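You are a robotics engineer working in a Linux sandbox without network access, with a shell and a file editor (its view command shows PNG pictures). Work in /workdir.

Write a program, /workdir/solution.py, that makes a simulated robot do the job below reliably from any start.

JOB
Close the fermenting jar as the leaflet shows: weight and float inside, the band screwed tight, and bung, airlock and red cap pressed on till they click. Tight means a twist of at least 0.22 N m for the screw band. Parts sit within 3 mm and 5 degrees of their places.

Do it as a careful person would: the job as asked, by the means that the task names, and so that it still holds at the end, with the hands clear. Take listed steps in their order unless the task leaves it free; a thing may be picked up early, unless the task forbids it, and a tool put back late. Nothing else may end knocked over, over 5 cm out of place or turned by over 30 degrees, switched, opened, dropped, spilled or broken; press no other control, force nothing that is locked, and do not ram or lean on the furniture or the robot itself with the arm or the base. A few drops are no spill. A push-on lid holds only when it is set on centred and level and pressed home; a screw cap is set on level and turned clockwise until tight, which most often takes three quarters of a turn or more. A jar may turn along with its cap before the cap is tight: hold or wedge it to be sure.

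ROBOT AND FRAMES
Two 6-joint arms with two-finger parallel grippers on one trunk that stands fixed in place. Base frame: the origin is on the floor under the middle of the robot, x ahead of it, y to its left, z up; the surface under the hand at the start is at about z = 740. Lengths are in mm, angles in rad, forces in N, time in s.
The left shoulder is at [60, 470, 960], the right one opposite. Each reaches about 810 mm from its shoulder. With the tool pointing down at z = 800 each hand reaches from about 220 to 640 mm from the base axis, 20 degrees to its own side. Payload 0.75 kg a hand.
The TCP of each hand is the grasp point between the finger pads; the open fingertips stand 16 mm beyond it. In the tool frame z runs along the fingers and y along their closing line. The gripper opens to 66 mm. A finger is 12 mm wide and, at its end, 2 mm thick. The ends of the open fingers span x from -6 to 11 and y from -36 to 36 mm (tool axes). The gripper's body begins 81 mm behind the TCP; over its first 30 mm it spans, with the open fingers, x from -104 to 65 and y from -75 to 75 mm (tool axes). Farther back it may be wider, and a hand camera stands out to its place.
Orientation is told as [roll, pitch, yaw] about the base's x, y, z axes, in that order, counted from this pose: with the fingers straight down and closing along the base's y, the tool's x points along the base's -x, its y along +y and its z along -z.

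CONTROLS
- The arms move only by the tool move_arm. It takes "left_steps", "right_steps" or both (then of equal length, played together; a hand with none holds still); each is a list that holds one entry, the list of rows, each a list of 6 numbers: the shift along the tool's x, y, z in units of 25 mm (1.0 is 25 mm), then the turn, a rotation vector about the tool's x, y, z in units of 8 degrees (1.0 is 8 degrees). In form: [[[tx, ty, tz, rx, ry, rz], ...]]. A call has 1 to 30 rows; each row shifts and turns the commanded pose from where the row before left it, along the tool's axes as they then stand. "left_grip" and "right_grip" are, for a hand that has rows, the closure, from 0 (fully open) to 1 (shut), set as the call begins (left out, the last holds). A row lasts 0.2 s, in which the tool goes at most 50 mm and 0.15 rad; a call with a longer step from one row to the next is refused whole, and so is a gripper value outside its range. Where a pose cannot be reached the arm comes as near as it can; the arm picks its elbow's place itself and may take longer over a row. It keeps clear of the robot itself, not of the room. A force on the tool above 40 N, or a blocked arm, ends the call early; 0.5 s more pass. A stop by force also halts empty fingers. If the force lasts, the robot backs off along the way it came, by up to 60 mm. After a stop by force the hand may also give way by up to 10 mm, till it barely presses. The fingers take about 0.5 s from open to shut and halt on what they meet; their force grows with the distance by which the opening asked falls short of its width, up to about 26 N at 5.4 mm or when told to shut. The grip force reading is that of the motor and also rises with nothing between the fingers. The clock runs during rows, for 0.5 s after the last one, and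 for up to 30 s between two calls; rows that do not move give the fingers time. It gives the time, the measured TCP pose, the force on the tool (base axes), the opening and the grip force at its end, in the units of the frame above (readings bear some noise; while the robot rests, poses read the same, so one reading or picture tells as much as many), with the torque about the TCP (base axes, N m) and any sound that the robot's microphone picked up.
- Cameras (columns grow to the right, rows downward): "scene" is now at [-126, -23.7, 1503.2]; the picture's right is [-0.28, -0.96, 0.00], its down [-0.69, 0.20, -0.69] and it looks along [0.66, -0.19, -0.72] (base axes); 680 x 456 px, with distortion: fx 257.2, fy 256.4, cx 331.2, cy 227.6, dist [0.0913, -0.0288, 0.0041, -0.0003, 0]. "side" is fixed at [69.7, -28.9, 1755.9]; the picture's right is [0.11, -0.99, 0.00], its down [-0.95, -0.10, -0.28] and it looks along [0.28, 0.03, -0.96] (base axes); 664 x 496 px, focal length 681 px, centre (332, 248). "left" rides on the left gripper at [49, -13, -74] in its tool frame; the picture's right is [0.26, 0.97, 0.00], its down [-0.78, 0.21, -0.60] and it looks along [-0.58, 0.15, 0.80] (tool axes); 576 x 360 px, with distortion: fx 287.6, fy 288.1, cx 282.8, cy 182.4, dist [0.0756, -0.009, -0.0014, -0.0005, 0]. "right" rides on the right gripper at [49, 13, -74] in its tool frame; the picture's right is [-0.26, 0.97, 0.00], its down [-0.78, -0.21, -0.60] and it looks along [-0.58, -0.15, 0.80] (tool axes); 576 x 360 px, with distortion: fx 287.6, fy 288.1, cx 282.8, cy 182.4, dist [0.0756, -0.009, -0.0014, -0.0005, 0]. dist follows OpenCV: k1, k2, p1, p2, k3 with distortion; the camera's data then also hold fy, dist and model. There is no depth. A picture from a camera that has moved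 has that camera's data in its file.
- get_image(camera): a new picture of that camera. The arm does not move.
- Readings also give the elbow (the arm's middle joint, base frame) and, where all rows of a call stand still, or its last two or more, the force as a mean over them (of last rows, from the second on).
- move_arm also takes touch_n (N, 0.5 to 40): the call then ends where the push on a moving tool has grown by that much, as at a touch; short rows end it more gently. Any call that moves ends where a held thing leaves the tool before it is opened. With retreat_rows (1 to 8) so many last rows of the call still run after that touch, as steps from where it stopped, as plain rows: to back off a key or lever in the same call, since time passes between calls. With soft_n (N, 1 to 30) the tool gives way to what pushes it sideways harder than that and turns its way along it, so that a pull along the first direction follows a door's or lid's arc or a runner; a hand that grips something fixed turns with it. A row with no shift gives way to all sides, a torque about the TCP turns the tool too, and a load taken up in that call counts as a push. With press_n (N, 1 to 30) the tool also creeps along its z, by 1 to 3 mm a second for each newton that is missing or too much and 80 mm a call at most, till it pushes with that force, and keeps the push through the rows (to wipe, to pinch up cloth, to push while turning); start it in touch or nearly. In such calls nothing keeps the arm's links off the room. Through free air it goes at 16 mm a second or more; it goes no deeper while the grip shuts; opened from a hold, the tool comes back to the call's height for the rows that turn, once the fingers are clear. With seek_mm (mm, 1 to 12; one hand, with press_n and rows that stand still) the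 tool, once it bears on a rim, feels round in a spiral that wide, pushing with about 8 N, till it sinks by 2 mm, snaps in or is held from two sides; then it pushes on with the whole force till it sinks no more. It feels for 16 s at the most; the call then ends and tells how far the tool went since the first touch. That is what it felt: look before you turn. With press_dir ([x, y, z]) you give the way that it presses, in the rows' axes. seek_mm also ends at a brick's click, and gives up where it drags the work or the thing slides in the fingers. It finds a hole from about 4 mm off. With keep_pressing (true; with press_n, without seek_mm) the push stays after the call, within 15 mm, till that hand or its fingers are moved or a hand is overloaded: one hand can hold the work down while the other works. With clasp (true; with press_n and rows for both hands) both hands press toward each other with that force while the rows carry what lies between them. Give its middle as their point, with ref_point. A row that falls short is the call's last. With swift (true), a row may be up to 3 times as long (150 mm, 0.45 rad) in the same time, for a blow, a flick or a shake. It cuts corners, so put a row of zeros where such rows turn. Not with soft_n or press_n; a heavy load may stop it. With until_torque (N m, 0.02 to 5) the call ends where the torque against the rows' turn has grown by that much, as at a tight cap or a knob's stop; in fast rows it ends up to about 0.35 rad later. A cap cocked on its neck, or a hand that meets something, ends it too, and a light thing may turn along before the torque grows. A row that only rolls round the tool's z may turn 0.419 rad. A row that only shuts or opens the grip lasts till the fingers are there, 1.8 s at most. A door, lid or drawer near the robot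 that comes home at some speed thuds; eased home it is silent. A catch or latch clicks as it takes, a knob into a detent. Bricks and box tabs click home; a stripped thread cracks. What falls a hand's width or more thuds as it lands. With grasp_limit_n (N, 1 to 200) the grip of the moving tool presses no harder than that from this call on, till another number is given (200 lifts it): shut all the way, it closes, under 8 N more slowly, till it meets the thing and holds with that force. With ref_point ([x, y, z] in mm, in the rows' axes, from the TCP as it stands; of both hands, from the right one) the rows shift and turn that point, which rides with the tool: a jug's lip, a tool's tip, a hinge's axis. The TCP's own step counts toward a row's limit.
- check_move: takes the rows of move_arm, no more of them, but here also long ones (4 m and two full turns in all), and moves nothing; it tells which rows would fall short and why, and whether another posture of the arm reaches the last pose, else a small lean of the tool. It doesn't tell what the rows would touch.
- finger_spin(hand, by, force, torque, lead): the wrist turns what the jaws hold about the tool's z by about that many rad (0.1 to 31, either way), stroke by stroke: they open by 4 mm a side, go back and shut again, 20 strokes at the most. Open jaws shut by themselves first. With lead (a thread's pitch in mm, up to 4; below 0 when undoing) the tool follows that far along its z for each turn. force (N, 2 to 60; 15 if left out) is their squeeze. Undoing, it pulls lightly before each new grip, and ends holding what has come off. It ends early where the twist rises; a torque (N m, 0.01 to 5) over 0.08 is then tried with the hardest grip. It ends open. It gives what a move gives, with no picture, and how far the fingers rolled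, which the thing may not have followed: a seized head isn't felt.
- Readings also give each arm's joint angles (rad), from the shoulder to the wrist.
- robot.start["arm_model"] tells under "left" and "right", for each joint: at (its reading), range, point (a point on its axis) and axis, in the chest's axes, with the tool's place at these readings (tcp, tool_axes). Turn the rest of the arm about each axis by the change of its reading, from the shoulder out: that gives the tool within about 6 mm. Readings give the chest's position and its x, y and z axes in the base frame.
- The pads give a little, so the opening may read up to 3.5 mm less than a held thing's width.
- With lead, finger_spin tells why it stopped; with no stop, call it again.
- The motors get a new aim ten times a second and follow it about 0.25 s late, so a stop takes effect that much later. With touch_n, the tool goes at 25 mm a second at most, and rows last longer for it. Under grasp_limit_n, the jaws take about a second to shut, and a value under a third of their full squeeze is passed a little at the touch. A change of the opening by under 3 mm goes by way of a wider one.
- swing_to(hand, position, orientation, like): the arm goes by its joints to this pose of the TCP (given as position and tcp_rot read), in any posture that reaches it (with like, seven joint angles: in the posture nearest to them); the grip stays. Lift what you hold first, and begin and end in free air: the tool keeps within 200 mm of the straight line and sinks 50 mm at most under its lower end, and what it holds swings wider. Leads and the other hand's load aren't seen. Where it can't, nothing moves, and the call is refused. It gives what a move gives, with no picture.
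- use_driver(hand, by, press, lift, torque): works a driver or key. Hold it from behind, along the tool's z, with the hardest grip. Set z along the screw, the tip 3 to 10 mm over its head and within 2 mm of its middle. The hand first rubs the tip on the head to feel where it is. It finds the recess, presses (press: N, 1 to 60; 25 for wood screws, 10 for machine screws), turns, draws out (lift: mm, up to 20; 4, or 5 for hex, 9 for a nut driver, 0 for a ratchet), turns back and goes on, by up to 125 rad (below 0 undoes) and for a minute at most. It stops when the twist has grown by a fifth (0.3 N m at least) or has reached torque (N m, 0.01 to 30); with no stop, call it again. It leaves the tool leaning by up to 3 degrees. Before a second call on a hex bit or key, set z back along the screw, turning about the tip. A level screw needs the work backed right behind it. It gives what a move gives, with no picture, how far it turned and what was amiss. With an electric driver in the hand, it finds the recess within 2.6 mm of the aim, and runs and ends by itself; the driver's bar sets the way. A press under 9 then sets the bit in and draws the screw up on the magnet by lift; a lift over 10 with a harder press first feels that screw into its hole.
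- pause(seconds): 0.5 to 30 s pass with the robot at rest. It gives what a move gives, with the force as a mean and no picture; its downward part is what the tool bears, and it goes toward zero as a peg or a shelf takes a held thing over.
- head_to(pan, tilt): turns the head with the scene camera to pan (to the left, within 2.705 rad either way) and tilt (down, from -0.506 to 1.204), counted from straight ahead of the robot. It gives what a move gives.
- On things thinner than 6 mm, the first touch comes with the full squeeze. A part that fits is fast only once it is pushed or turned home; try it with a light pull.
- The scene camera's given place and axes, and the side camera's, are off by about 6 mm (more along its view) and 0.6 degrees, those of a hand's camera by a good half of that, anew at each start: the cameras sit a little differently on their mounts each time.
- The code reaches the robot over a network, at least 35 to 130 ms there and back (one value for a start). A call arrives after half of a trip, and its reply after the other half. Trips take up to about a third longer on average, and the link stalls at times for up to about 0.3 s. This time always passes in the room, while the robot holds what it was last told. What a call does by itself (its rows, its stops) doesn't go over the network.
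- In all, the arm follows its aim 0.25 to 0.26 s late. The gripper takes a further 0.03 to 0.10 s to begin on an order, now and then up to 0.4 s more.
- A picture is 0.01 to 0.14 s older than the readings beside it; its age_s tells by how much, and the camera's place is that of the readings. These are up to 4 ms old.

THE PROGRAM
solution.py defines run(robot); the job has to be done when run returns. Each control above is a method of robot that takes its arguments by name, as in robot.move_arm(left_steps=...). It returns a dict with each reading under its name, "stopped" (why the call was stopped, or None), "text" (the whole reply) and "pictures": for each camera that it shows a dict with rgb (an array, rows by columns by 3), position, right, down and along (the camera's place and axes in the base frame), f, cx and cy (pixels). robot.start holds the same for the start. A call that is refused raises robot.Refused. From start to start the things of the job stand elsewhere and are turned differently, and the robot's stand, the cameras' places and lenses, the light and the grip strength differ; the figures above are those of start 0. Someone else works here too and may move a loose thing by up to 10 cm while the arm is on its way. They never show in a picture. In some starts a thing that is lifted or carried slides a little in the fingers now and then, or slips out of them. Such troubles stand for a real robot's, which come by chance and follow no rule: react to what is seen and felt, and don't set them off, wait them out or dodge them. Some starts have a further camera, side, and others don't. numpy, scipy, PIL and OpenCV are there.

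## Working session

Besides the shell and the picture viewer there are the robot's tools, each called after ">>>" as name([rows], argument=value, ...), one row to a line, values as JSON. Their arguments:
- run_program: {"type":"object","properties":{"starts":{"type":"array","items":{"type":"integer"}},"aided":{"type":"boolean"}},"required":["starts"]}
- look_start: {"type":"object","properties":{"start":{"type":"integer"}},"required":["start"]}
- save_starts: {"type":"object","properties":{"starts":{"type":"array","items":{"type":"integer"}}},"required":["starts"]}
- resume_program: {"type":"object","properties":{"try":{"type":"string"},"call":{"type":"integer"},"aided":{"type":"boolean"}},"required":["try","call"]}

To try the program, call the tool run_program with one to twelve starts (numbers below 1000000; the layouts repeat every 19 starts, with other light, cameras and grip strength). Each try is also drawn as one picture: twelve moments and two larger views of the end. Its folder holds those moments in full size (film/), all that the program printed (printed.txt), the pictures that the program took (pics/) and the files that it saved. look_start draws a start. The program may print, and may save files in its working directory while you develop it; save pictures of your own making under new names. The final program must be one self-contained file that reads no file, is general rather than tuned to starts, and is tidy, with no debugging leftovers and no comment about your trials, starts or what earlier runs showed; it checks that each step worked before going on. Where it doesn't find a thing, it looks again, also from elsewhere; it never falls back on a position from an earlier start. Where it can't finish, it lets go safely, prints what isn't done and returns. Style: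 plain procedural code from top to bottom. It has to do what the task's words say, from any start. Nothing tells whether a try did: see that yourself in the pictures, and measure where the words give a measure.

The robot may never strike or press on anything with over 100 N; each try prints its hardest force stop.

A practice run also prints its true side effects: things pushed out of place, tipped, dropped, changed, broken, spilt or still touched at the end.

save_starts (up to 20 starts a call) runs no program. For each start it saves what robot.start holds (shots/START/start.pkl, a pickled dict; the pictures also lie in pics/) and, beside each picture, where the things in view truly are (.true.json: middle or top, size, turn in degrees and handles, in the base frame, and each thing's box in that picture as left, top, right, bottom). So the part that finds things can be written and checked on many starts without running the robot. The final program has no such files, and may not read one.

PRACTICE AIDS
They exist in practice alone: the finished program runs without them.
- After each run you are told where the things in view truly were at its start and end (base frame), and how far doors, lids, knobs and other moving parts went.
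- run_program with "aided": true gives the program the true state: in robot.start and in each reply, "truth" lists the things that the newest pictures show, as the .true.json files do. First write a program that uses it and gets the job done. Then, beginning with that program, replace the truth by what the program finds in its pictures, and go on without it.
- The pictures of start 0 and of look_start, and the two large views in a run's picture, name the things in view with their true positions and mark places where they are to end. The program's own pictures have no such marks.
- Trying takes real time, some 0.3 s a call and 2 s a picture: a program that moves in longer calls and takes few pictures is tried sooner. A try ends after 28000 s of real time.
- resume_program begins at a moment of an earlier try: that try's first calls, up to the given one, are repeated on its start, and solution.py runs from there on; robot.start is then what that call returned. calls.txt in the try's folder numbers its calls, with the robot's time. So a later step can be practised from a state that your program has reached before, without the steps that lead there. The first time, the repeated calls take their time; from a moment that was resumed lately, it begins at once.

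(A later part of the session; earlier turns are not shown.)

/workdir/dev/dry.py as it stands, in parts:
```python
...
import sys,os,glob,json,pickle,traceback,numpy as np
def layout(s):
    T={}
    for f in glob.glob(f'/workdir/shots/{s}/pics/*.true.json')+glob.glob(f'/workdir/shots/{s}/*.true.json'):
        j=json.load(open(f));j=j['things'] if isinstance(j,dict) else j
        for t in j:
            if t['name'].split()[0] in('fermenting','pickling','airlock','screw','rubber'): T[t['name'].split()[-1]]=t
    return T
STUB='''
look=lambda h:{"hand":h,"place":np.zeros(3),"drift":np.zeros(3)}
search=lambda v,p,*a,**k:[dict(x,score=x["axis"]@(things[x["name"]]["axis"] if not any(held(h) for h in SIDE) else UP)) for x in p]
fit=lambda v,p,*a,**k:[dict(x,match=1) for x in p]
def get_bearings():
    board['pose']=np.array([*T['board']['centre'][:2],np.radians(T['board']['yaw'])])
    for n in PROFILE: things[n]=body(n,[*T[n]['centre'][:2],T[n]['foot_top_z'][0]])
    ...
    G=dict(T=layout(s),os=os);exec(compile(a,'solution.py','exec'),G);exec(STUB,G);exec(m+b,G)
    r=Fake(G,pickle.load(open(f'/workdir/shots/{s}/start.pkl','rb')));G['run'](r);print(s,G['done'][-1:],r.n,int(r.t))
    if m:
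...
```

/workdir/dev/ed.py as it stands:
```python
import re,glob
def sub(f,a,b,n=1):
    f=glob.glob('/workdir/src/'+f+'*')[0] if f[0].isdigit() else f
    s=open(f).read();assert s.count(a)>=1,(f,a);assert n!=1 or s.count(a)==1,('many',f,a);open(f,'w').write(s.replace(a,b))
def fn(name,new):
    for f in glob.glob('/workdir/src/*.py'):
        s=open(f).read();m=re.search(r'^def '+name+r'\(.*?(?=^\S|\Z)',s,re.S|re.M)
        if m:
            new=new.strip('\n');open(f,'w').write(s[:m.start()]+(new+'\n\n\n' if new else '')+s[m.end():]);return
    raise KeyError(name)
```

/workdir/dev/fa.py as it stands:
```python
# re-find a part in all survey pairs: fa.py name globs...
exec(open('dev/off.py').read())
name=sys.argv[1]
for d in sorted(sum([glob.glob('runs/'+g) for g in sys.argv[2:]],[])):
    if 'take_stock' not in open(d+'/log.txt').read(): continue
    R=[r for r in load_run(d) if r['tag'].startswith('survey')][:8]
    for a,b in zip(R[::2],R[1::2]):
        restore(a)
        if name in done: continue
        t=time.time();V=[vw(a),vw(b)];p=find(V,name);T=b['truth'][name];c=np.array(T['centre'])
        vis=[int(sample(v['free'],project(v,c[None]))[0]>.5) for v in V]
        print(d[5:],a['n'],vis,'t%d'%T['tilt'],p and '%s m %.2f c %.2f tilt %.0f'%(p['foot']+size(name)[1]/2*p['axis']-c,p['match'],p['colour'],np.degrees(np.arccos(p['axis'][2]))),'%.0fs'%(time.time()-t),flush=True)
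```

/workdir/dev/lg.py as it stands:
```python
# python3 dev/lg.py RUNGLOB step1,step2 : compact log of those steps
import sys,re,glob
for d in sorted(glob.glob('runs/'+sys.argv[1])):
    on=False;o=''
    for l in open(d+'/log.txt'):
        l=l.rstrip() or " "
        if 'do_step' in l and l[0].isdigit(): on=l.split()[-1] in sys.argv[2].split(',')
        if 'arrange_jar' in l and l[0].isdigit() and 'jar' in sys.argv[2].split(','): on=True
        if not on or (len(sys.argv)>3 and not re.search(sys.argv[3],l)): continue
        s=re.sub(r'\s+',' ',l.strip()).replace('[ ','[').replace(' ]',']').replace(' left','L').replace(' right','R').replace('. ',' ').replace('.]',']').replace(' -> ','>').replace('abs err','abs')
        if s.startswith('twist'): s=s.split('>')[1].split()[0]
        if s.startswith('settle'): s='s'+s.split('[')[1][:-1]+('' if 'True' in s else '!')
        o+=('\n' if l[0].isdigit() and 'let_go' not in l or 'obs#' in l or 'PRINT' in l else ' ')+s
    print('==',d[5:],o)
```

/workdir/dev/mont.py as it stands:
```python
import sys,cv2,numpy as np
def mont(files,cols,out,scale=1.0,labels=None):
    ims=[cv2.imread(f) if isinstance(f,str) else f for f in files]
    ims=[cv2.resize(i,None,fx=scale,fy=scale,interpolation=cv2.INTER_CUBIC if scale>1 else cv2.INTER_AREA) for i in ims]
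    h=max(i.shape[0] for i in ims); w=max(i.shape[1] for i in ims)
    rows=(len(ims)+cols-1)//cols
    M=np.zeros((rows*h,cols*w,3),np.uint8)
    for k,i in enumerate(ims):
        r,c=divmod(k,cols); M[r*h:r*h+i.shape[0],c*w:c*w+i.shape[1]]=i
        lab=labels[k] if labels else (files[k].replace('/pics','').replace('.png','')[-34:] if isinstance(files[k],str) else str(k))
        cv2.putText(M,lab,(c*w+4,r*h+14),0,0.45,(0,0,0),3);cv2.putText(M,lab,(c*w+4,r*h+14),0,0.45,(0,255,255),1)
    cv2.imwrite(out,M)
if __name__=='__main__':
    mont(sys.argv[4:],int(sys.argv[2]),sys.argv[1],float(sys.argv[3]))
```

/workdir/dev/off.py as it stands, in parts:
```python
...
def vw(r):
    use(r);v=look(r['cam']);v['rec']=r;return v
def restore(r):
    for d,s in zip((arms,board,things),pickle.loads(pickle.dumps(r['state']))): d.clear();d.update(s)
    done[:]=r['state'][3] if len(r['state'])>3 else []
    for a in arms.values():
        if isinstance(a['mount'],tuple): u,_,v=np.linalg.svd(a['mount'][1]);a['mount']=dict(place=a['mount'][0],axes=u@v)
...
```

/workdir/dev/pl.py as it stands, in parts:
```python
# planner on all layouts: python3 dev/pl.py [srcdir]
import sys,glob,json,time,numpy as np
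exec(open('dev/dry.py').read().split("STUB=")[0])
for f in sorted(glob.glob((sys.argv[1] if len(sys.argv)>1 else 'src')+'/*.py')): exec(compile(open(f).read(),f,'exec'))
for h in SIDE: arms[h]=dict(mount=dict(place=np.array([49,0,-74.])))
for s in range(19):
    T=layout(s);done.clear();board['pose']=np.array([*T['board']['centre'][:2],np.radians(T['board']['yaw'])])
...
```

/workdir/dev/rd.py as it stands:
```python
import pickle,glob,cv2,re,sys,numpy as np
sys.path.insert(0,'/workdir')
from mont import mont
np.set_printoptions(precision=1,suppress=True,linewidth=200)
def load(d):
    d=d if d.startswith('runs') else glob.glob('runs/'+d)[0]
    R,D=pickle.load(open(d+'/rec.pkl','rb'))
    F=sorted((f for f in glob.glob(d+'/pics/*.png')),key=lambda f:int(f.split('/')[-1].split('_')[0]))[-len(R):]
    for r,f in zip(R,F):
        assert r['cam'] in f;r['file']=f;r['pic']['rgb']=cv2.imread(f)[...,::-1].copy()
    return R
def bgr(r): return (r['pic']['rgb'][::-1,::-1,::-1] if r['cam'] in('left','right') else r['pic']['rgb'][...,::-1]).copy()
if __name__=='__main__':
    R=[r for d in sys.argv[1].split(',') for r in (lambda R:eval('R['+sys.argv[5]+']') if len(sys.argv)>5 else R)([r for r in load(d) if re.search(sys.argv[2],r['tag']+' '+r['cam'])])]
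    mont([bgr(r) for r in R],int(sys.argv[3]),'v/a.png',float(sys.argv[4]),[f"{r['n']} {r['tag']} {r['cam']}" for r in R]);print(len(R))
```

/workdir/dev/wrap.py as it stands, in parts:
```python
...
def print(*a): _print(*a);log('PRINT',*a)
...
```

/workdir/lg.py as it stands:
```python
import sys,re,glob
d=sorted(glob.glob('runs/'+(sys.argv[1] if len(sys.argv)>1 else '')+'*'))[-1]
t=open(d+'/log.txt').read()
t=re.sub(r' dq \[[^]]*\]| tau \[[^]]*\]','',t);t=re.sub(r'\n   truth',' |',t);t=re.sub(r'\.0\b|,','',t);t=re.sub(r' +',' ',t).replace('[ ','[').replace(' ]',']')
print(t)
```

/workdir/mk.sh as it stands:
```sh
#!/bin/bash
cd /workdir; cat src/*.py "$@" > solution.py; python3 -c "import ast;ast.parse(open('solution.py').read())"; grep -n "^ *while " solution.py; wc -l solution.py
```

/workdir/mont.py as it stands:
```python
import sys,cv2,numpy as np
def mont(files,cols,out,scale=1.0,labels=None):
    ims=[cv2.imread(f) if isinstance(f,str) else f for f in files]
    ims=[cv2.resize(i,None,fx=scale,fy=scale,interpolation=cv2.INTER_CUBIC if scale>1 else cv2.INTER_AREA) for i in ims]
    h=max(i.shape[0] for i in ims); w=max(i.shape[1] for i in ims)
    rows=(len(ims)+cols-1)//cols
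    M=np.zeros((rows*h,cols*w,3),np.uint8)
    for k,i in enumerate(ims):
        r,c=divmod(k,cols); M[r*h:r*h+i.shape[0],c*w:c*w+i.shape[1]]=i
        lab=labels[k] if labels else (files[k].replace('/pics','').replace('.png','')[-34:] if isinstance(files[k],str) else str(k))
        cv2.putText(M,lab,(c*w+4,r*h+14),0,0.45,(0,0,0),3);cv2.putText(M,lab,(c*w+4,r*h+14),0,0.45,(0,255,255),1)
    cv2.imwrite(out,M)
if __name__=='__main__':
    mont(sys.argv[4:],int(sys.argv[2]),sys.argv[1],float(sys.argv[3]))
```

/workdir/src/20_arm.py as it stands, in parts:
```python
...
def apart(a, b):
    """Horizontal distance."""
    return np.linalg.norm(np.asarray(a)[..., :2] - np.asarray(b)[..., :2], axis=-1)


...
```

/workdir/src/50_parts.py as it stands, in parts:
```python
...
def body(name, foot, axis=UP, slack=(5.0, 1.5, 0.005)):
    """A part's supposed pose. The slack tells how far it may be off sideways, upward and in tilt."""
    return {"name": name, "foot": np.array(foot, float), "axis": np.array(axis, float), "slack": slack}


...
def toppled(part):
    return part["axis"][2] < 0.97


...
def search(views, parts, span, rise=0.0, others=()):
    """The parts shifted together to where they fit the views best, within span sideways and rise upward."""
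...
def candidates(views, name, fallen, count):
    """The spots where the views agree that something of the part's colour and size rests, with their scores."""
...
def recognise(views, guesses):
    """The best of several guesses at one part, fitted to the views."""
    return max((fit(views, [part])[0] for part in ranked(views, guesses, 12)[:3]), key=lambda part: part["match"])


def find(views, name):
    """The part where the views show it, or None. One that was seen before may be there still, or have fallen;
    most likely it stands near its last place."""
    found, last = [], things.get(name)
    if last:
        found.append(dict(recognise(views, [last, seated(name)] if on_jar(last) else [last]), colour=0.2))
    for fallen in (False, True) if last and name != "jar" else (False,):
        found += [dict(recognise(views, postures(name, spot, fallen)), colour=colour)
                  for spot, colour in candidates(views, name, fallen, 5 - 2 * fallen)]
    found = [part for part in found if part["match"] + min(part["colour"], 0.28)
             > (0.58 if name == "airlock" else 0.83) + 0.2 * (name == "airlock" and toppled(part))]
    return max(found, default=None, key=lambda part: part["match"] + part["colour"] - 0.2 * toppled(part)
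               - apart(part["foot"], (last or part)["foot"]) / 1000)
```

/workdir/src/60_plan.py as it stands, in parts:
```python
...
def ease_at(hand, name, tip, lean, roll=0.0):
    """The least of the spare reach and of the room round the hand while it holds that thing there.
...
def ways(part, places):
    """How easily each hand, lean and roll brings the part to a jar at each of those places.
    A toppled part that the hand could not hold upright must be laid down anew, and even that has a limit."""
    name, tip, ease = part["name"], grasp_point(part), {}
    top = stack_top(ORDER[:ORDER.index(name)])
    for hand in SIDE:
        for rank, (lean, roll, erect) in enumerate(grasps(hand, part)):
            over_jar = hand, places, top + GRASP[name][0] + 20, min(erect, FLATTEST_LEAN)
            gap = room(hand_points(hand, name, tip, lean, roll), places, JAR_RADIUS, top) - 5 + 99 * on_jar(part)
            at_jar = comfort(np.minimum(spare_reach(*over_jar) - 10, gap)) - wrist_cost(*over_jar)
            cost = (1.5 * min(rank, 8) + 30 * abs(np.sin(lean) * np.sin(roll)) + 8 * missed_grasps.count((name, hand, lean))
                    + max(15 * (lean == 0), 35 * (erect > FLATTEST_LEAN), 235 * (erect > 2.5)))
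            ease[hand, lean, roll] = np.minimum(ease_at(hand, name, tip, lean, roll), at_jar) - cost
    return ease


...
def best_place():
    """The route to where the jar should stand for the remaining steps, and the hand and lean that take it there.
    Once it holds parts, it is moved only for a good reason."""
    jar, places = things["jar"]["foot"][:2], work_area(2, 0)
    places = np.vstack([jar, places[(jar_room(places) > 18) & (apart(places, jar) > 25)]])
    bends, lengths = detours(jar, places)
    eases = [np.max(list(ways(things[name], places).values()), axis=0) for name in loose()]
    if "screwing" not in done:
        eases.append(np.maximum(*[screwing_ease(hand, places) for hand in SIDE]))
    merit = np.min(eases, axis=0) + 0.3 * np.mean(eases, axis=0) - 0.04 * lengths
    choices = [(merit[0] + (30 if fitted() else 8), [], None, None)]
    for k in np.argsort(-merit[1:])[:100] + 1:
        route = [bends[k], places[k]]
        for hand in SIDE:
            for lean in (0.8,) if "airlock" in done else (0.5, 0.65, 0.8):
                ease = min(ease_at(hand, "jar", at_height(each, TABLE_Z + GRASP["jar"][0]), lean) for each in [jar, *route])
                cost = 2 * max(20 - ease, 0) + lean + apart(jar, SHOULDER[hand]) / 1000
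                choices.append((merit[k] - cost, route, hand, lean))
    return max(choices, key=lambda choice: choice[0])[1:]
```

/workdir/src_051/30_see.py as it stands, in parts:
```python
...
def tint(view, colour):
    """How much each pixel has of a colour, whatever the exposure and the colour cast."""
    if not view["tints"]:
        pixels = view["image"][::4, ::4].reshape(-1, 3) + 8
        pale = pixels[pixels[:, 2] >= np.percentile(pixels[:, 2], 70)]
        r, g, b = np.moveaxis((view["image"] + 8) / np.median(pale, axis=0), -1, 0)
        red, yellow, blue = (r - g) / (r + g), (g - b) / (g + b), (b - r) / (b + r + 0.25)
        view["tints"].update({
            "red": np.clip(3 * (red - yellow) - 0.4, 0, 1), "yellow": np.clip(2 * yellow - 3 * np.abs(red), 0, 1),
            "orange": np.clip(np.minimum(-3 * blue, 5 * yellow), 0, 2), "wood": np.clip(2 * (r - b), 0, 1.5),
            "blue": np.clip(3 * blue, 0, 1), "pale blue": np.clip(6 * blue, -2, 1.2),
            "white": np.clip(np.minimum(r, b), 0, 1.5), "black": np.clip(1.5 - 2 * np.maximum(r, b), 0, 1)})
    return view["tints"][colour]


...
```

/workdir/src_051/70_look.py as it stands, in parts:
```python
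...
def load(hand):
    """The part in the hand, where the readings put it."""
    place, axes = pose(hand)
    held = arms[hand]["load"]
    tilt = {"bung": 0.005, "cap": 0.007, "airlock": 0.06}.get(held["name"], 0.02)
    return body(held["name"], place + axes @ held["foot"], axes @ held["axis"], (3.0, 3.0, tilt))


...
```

```bash
cd /workdir && python3 - <<'E'
exec(open('dev/ed.py').read())
sub('50','''    found = [part for part in found if part["match"] + min(part["colour"], 0.28)
             > (0.58 if name == "airlock" else 0.83) + 0.2 * (name == "airlock" and toppled(part))]
    return max(found, default=None, key=lambda part: part["match"] + part["colour"] - 0.2 * toppled(part)
               - apart(part["foot"], (last or part)["foot"]) / 1000)
''','''    for part in found if last else ():
        part["match"] -= max(apart(part["foot"], last["foot"]) - 110, 0) / 1000 + 0.15 * (name == "airlock" and toppled(part))
    found = [part for part in found if part["match"] + min(part["colour"], 0.28) > (0.58 if name == "airlock" else 0.83)]
    return max(found, key=lambda part: part["match"] + part["colour"] - 0.1 * toppled(part), default=None)
''')
E
cat > /tmp/f.py <<'E'
import sys,re,numpy as np
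n=0
for l in sys.stdin:
    m=re.findall(r'\[(.*?)\]',l)
    if len(m)==1 and m[0]=='0, 0': continue
    if len(m)==2 and np.linalg.norm(np.array(m[1].split(),float))<12 and abs(int(re.search(r' t(\d+)',l)[1])-int(re.search(r'tilt (\d+)',l)[1]))<12: n+=1;continue
    print(l.strip())
print(n,'good')
E
(for n in airlock bung float cap; do echo $n; timeout 250 python3 dev/fa.py $n '052_*' '050_*' '048_*' '047_*' | python3 /tmp/f.py; done > /tmp/o1) & (for n in weight lid band jar; do echo $n; timeout 250 python3 dev/fa.py $n '052_*' '050_*' '048_*' '047_*' | python3 /tmp/f.py; done >/tmp/o2); wait; cat /tmp/o1 /tmp/o2
```

```text
airlock
047_start214 68 [0, 1] t90 None 0s
16 good
bung
16 good
float
16 good
cap
14 good
weight
048_start214 85 [1, 0] t47 None 1s
7 good
lid
047_start219 114 [1, 1] t0 None 2s
047_start219 120 [1, 1] t0 None 3s
050_start307 35 [1, 0] t0 None 2s
8 good
band
050_start307 35 [1, 0] t0 None 1s
8 good
jar
047_start214 50 [1, 1] t90 None 0s
047_start214 56 [0, 1] t90 None 0s
047_start214 62 [1, 1] t90 None 0s
047_start216 35 [1, 1] t0 [  1.4   3.1 -19. ] m 0.83 c 0.93 tilt 0 0s
047_start219 114 [0, 1] t0 None 0s
047_start219 120 [1, 1] t0 [ -0.1   1.1 -17.8] m 0.65 c 0.42 tilt 0 0s
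047_start221 228 [0, 0] t0 [ -0.5   1.5 -19.5] m 0.87 c 0.20 tilt 0 0s
047_start226 281 [0, 1] t0 None 0s
048_start207 428 [1, 1] t0 None 0s
048_start207 434 [1, 1] t0 [  1.3   3.9 -17. ] m 0.65 c 0.62 tilt 0 0s
048_start207 440 [1, 0] t0 None 0s
048_start214 73 [0, 1] t0 [  3.2   1.  -17.9] m 0.89 c 0.20 tilt 0 0s
048_start214 79 [1, 1] t0 [  3.3   1.1 -18.3] m 0.93 c 0.58 tilt 0 0s
048_start214 85 [1, 0] t0 [  3.5   1.  -17.2] m 0.87 c 0.20 tilt 0 0s
048_start239 67 [0, 1] t0 [  7.9   1.5 -18.4] m 0.83 c 0.66 tilt 0 0s
048_start246 49 [1, 1] t0 None 0s
048_start246 55 [1, 1] t0 [  2.6  -4.7 -17.8] m 0.87 c 0.77 tilt 0 0s
050_start214 35 [1, 1] t0 [  5.4  -0.6 -17.9] m 0.76 c 0.52 tilt 0 0s
050_start239 387 [0, 1] t0 [ 10.2   3.  -19.6] m 0.66 c 0.20 tilt 0 0s
050_start307 35 [1, 1] t0 [  3.6  -4.9 -18.2] m 0.84 c 0.47 tilt 0 0s
052_start511 344 [0, 1] t0 [  0.6   6.4 -18.2] m 0.72 c 0.47 tilt 0 0s
052_start511 361 [0, 1] t0 None 0s
0 good
```

```bash
cd /workdir && python3 dev/lg.py '052_start517' weight | cut -c1-250 | head -20
```

```text
== 052_start517 
52 #30 do_step weight
52 #30 inspectR weight 0.35 0.00 saw [317.7 -223.6 759.1] ax [0.0, -0.0, 1.0] m 0.79 c 0.00 mid [317.7 -223.6 772.1] TRUE [311.0, -223.0, 771.0] t0
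69 #33 pickR weight 0.35 0.00 s1 again weight [-0.1 0 0.7] m 0.82 err [6.5 -0.7 1.8] s0 lowerR>0.08 [3] [-3.2 -3.3 -1.3] gripR 0 200>13.60 [1]
80 #41 insertR weight
80 #41 bring_overR weight
obs#46 ja69 we66 weight-jar [-20.2 -33.3 175] tilt [-0 0.2] TRUE [-20 -35 174] tilt 0 abs [8.3 -1.1 0.5] s1 s1
obs#51 ja85 we73 weight-jar [0.1 -1.5 139.6] tilt [-0.6 -1.3] TRUE [0 -2 137] tilt 2 abs [8.6 0.1 -0.8] s3 lowerR>0.37 [4] [2.1 6 -1.7] lowerR>0.96 [9] [6 15.1 1] s2 117 #69 let_goR gripR 21>20.80 [1]
121 #72 is_seatedR weight
obs#75 ja79 we85 weight-jar [0.4 1.8 100.1] tilt [-0.3 0.1] TRUE [0 2 99] tilt 0 abs [9 -0.8 -1]
PRINT Trouble: the weight does not sit in its place
124 #75 take_stock
132 #77 survey ()
132 #77 arrange_jar best_place>(() None None) [0]
132 #77 do_step weight
132 #77 is_seatedL weight
obs#81 ja79 we88 weight-jar [0.7 1.5 100.3] tilt [-0.2 0.2] TRUE [0 2 99] tilt 0 abs [5.5 -1.1 -1.2]
```

```bash
cd /workdir && grep "find lid" runs/04*/log.txt runs/05*/log.txt | cut -c1-200; python3 dev/rd.py 047_start219 'survey' 3 0.7 0:6
```

```text
runs/047_start219/log.txt:   find lid None TRUE [334.0, -31.0, 767.0] t0
runs/047_start219/log.txt:   find lid [336.3 -27.8 758.7] ax [-0.0, 0.0, 1.0] m 0.64 c 0.21 mid [336.3 -27.8 767.7] TRUE [334.0, -31.0, 767.0] t0
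4
```

View /workdir/v/a.png

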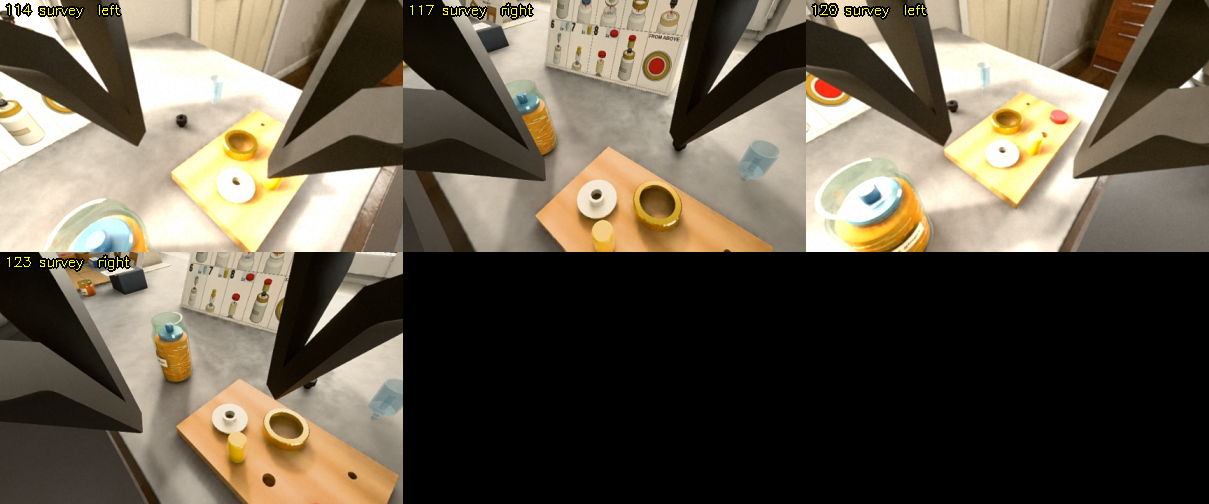

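```bash
cd /workdir && cat > /tmp/mg.py <<'E'
exec(open('dev/off.py').read())
import collections
M=collections.defaultdict(list);seen=set()
for d in sorted(glob.glob('runs/04[4-8]_*')+glob.glob('runs/05[02]_*'))[::-1]:
    if d[9:] in seen: continue
    try: R,D=pickle.load(open(d+'/rec.pkl','rb'))
    except: continue
    seen.add(d[9:])
    r=[r for r in R if len(r['state'][2])==8]
    if not r: continue
    for n,p in r[0]['state'][2].items(): M[n].append((round(float(p['match']+min(p.get('colour',0),.28)),2),round(float(p['match']),2),round(float(p.get('colour',0)),2),d[14:]))
for n,v in M.items(): print(n,len(v),'median',np.median([x[:3] for x in v],0).round(2).tolist(),sorted(v)[:3])
R=[r for r in load_run('047_start219') if r['tag'].startswith('survey')];restore(R[0]);V=[vw(r) for r in R]
for s in ([0],[1],[2],[3],[0,1],[2,3],[0,1,2,3]):
    v=[V[i] for i in s];p=recognise(v,[body('lid',[336,-28,758])]);print(s,'%.2f'%p['match'],[(a[:2].tolist(),round(float(b),2)) for a,b in candidates(v,'lid',False,5)])
E
python3 /tmp/mg.py
```

```text
jar 55 median [1.14, 0.86, 0.6] [(1.01, 0.73, 0.4, '517'), (1.01, 0.73, 0.56, '206'), (1.05, 0.77, 0.45, '214')]
weight 55 median [1.11, 0.83, 0.31] [(1.04, 0.81, 0.23, '512'), (1.05, 0.77, 0.42, '201'), (1.06, 0.78, 0.3, '207')]
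lid 55 median [1.07, 0.79, 0.45] [(0.89, 0.73, 0.16, '515'), (0.93, 0.65, 0.28, '1'), (0.95, 0.67, 0.3, '219')]
band 55 median [1.16, 0.88, 0.44] [(1.09, 0.81, 0.51, '302'), (1.11, 0.83, 0.48, '0'), (1.12, 0.84, 0.42, '1')]
bung 55 median [1.15, 0.87, 0.69] [(0.97, 0.69, 0.41, '302'), (1.06, 0.78, 0.62, '303'), (1.09, 0.81, 0.57, '1')]
airlock 55 median [0.98, 0.72, 0.29] [(0.76, 0.52, 0.24, '216'), (0.8, 0.59, 0.21, '219'), (0.83, 0.55, 0.3, '305')]
float 55 median [1.18, 0.9, 0.56] [(1.02, 0.74, 0.35, '521'), (1.02, 0.74, 0.38, '1'), (1.03, 0.79, 0.23, '219')]
cap 55 median [1.24, 0.96, 0.48] [(1.18, 0.95, 0.24, '515'), (1.19, 0.92, 0.28, '219'), (1.21, 0.93, 0.38, '521')]
[0] 0.47 [([340.0, -32.0], 0.15)]
[1] 0.74 [([336.0, -28.0], 0.19)]
[2] 0.50 [([340.0, -36.0], 0.15), ([328.0, -60.0], 0.15), ([296.0, -132.0], 0.12)]
[3] 0.73 [([336.0, -28.0], 0.19), ([396.0, -92.0], 0.15)]
[0, 1] 0.62 [([336.0, -28.0], 0.19)]
[2, 3] 0.63 [([336.0, -32.0], 0.17), ([328.0, -56.0], 0.13), ([296.0, -132.0], 0.12)]
[0, 1, 2, 3] 0.64 [([336.0, -28.0], 0.21), ([600.0, 328.0], 0.12), ([296.0, -132.0], 0.12), ([328.0, -64.0], 0.12)]
```

```bash
cd /workdir && python3 - <<'E'
exec(open('dev/ed.py').read())
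sub('30','"white": np.clip(np.minimum(r, b), 0, 1.5)','"white": np.clip(1.6 * np.minimum(r, b), 0, 2.4)')
s=open('dev/dry.py').read()
s=s.replace('''def layout(s):
    T={}
''','''def layout(s):
    if s>=100:
        g=np.random.default_rng(s);T=layout(0);b=np.array(T['board']['centre'][:2]);a=np.radians(g.uniform(-20,15));M=np.array([[np.cos(a),-np.sin(a)],[np.sin(a),np.cos(a)]]);c=g.uniform([325,-305],[435,-40])
        for n in('weight','lid','band','float','cap','board'): T[n]['centre'][:2]=(c+M@(T[n]['centre'][:2]-b)).tolist()
        T['board']['yaw']+=np.degrees(a);out=lambda p:np.linalg.norm(np.maximum(np.abs((p-c)@M)-[80,125],0));P=[]
        for n,lo,hi,r in(('jar',[330,max(c[1]+135,0)],[540,min(c[1]+430,250)],35),('bung',[285,-400],[575,180],12),('airlock',[285,-400],[575,180],16)):
            for _ in range(999):
                p=g.uniform(lo,hi)
                if out(p)>r+25 and all(np.linalg.norm(p-q)>r+k+25 for q,k in P): break
            P.append((p,r));T[n]['centre'][:2]=p.tolist()
        return T
    T={}
''').replace("f'/workdir/shots/{s}/start.pkl'","f'/workdir/shots/{s%19}/start.pkl'")
open('dev/dry.py','w').write(s)
s=open('dev/pl.py').read().replace("(sys.argv[1] if len(sys.argv)>1 else 'src')","'src'").replace("for s in range(19):","for s in range(*map(int,sys.argv[1:] or [19])):")
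open('dev/pl.py','w').write(s)
E
export OMP_NUM_THREADS=1; (timeout 500 python3 dev/pl.py 100 175 > /tmp/p1 2>&1 &  timeout 500 python3 dev/pl.py 175 250 > /tmp/p2 2>&1; wait); cat /tmp/p1 /tmp/p2 | wc -l; cat /tmp/p1 /tmp/p2 | grep "<\|BLOCK\|Error" | cut -c1-190
```

```text
150
102 [392 186]~0>[332 172]l0.5 we l0.25 li l0.5 ba l0.6(fl14) bu r0.9W0.05(ja11)J112<-14> ai r0.7(re14)<-8> fl l0.5 ca l0.7  1.2s
107 [484 122]~0>[412  76]l0.5 we l0.35 li r0.5 ba r0.5(fl6) bu r0.0R-1.6(ai9)<-3> ai r0.8 fl l0.6 ca r0.7  1.4s
116 [529 168]~0>[404 164]l0.5 we l0.0R0.4J109<11> li l0.4 ba l0.5 bu l0.7(ja13)J95 ai r0.9 fl l0.3 ca l0.6  1.3s
124 [487 193]~0>[412 140]l0.5 we l0.0R1.2J112<8> li r0.7(fl10)<14> ba l0.5(fl14) bu r0.8 ai l0.7 fl l0.5 ca l0.7  1.2s
150 [400 183]~0>[372 236]l0.5 we l0.35 li l0.6 ba l0.7(fl14) bu l0.4(ai7) ai l0.3(ja9)J109<13> fl l0.5 ca l0.8  1.2s
161 [384 110]~0>[348  92]l0.5 we r0.45(fl14) li r0.5 ba r0.4(fl10) bu l0.3(ja9)<13> ai r0.9(ja14)J105<14> fl r0.7 ca r0.6  1.3s
171 [387 205]~0>[356 180]l0.5 we l0.45 li l0.7 ba r0.8(fl12) bu r0.8(ja12)J104<14> ai l0.6 fl l0.6 ca r0.9  1.3s
189 [503  34]~0>[ 484 -132]r0.65 we r0.25 li r0.5 ba r0.4(fl8) bu l0.9<9> ai r0.5 fl r0.4 ca r0.3  1.3s
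193 [444 129]~0>[404  84]l0.5 we l0.25 li r0.6 ba l0.6(fl12) bu r0.0R-1.6(ai7)<-5> ai r0.7 fl l0.5 ca r0.7  1.3s
196 [524  48]~30>[340  76]l0.5 we r0.35 li r0.6 ba l0.5(fl7) bu r0.3W0.11<14> ai r0.7 fl r0.5 ca r0.7  1.4s
197 [449 108]~0>[372  92]l0.5 we r0.45(fl13) li r0.5 ba r0.5(fl8) bu l0.5 ai r0.4W0.07(re-1)<-75> fl r0.8 ca r0.7  1.2s
225 [378 196]~0>[316 148]l0.5 we l0.0R0.4(ja10)J88<-3> li r0.6 ba l0.4 bu r0.5(ai-4)BLOCK<-25> ai r0.8 fl l0.2 ca l0.5  1.3s
226 [504 184]~0>[348 140]l0.5 we l0.0R0.4J95<4> li r0.6 ba l0.5 bu r0.8 ai r0.5W-0.09(re-9)<-112> fl l0.2 ca l0.7  1.3s
```

```bash
cd /workdir && python3 - <<'E'
exec(open('dev/ed.py').read())
sub('60','''    merit = np.min(eases, axis=0) + 0.3''','''    eases = [ease + max(20 - ease[lengths < np.inf].max(initial=ease[0]), 0) for ease in eases]
    merit = np.min(eases, axis=0) + 0.3''')
exec(open('dev/dry.py').read().split("STUB=")[0])
for s in (102,197,225,226,189,116,124):
    T=layout(s);print(s,{n:np.round(T[n]['centre'][:2]).tolist() for n in('board','jar','bung','airlock','weight')},round(T['board']['yaw']))
E
for s in 17 102 107 197 225 226; do python3 dev/pl.py $s $((s+1)); done
```

```text
102 {'board': [389.0, -87.0], 'jar': [392.0, 186.0], 'bung': [420.0, 117.0], 'airlock': [355.0, -337.0], 'weight': [372.0, 6.0]} -104
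197 {'board': [411.0, -93.0], 'jar': [450.0, 109.0], 'bung': [542.0, 170.0], 'airlock': [291.0, -395.0], 'weight': [354.0, -19.0]} -77
225 {'board': [373.0, -40.0], 'jar': [378.0, 197.0], 'bung': [548.0, -168.0], 'airlock': [497.0, -197.0], 'weight': [331.0, 44.0]} -89
226 {'board': [402.0, -53.0], 'jar': [504.0, 184.0], 'bung': [545.0, -262.0], 'airlock': [300.0, -374.0], 'weight': [357.0, 29.0]} -86
189 {'board': [340.0, -183.0], 'jar': [504.0, 35.0], 'bung': [400.0, 131.0], 'airlock': [424.0, 12.0], 'weight': [305.0, -96.0]} -93
116 {'board': [421.0, -51.0], 'jar': [530.0, 168.0], 'bung': [337.0, 152.0], 'airlock': [558.0, -387.0], 'weight': [403.0, 41.0]} -104
124 {'board': [411.0, -48.0], 'jar': [487.0, 194.0], 'bung': [557.0, -296.0], 'airlock': [331.0, 174.0], 'weight': [361.0, 31.0]} -83
17 [408 171]~0>[356 148]l0.5 we l0.25 li l0.5(ai14) ba r0.8(fl13) bu l0.0R1.6(ai7)J103<-5> ai r0.7 fl l0.5 ca r0.8  1.4s
102 [392 186]~0>[332 172]l0.5 we l0.25 li l0.5 ba l0.6(fl14) bu r0.9W0.05(ja11)J112<-14> ai r0.7(re14)<-8> fl l0.5 ca l0.7  1.4s
107 [484 122]~0>[396  68]l0.5 we r0.45 li r0.5 ba r0.4(fl9) bu r0.0R-1.6(ai9)<-3> ai r0.5 fl l0.6 ca r0.6  1.6s
197 [449 108]~0>[372  92]l0.5 we r0.45(fl13) li r0.5 ba r0.5(fl8) bu l0.5 ai r0.4W0.07(re-1)<-75> fl r0.8 ca r0.7  1.4s
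225 [378 196]~0>[316 172]l0.5 we l0.15(ja11)J107 li l0.3 ba l0.4 bu r0.6(ai-8)BLOCK<-38> ai r0.8 fl l0.4 ca l0.5  1.4s
226 [504 184]~0>[356 140]l0.5 we l0.0R0.4J95<4> li r0.6 ba l0.5 bu r0.8 ai r0.5W-0.09(re-9)<-117> fl l0.2 ca l0.7  1.5s
```

```bash
cd /workdir && ./mk.sh dev/wrap.py && timeout 550 python3 dev/dry.py 17 4 102 107 124 189 197 225 226 2>&1 | tail -30
```

```text
1728 solution.py
17 ['cap'] 255 441
4 ['cap'] 227 377
102 ['cap'] 233 414
107 ['cap'] 250 416
124 ['cap'] 253 437
189 ['cap'] 217 378
Trouble: the right arm cannot reach [372.  92. 915.]
197 ['cap'] 256 425
225 ['cap'] 259 448
Trouble: the right arm cannot reach [356. 140. 915.]
226 ['cap'] 284 497
```

```bash
cd /workdir && python3 - <<'E'
exec(open('dev/ed.py').read())
sub('60','''            ease[hand, lean, roll] = np.minimum(ease_at(hand, name, tip, lean, roll), at_jar) - cost
''','''            at_part = ease_at(hand, name, tip, lean, roll)
            ease[hand, lean, roll] = np.minimum(max(at_part, 10), at_jar) + min(at_part - 10, 0) - cost
''')
E
./mk.sh dev/wrap.py && timeout 550 python3 dev/dry.py 17 197 226 2>&1 | tail -30; python3 dev/pl.py 17 18
```

```text
1729 solution.py
17 ['cap'] 255 441
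197 ['cap'] 225 372
Trouble: the right arm cannot reach [348. 132. 915.]
226 ['cap'] 284 496
17 [408 171]~0>[356 148]l0.5 we l0.25 li l0.5(ai14) ba r0.8(fl13) bu l0.0R1.6(ai7)J103<-5> ai r0.7 fl l0.5 ca r0.8  1.4s
```

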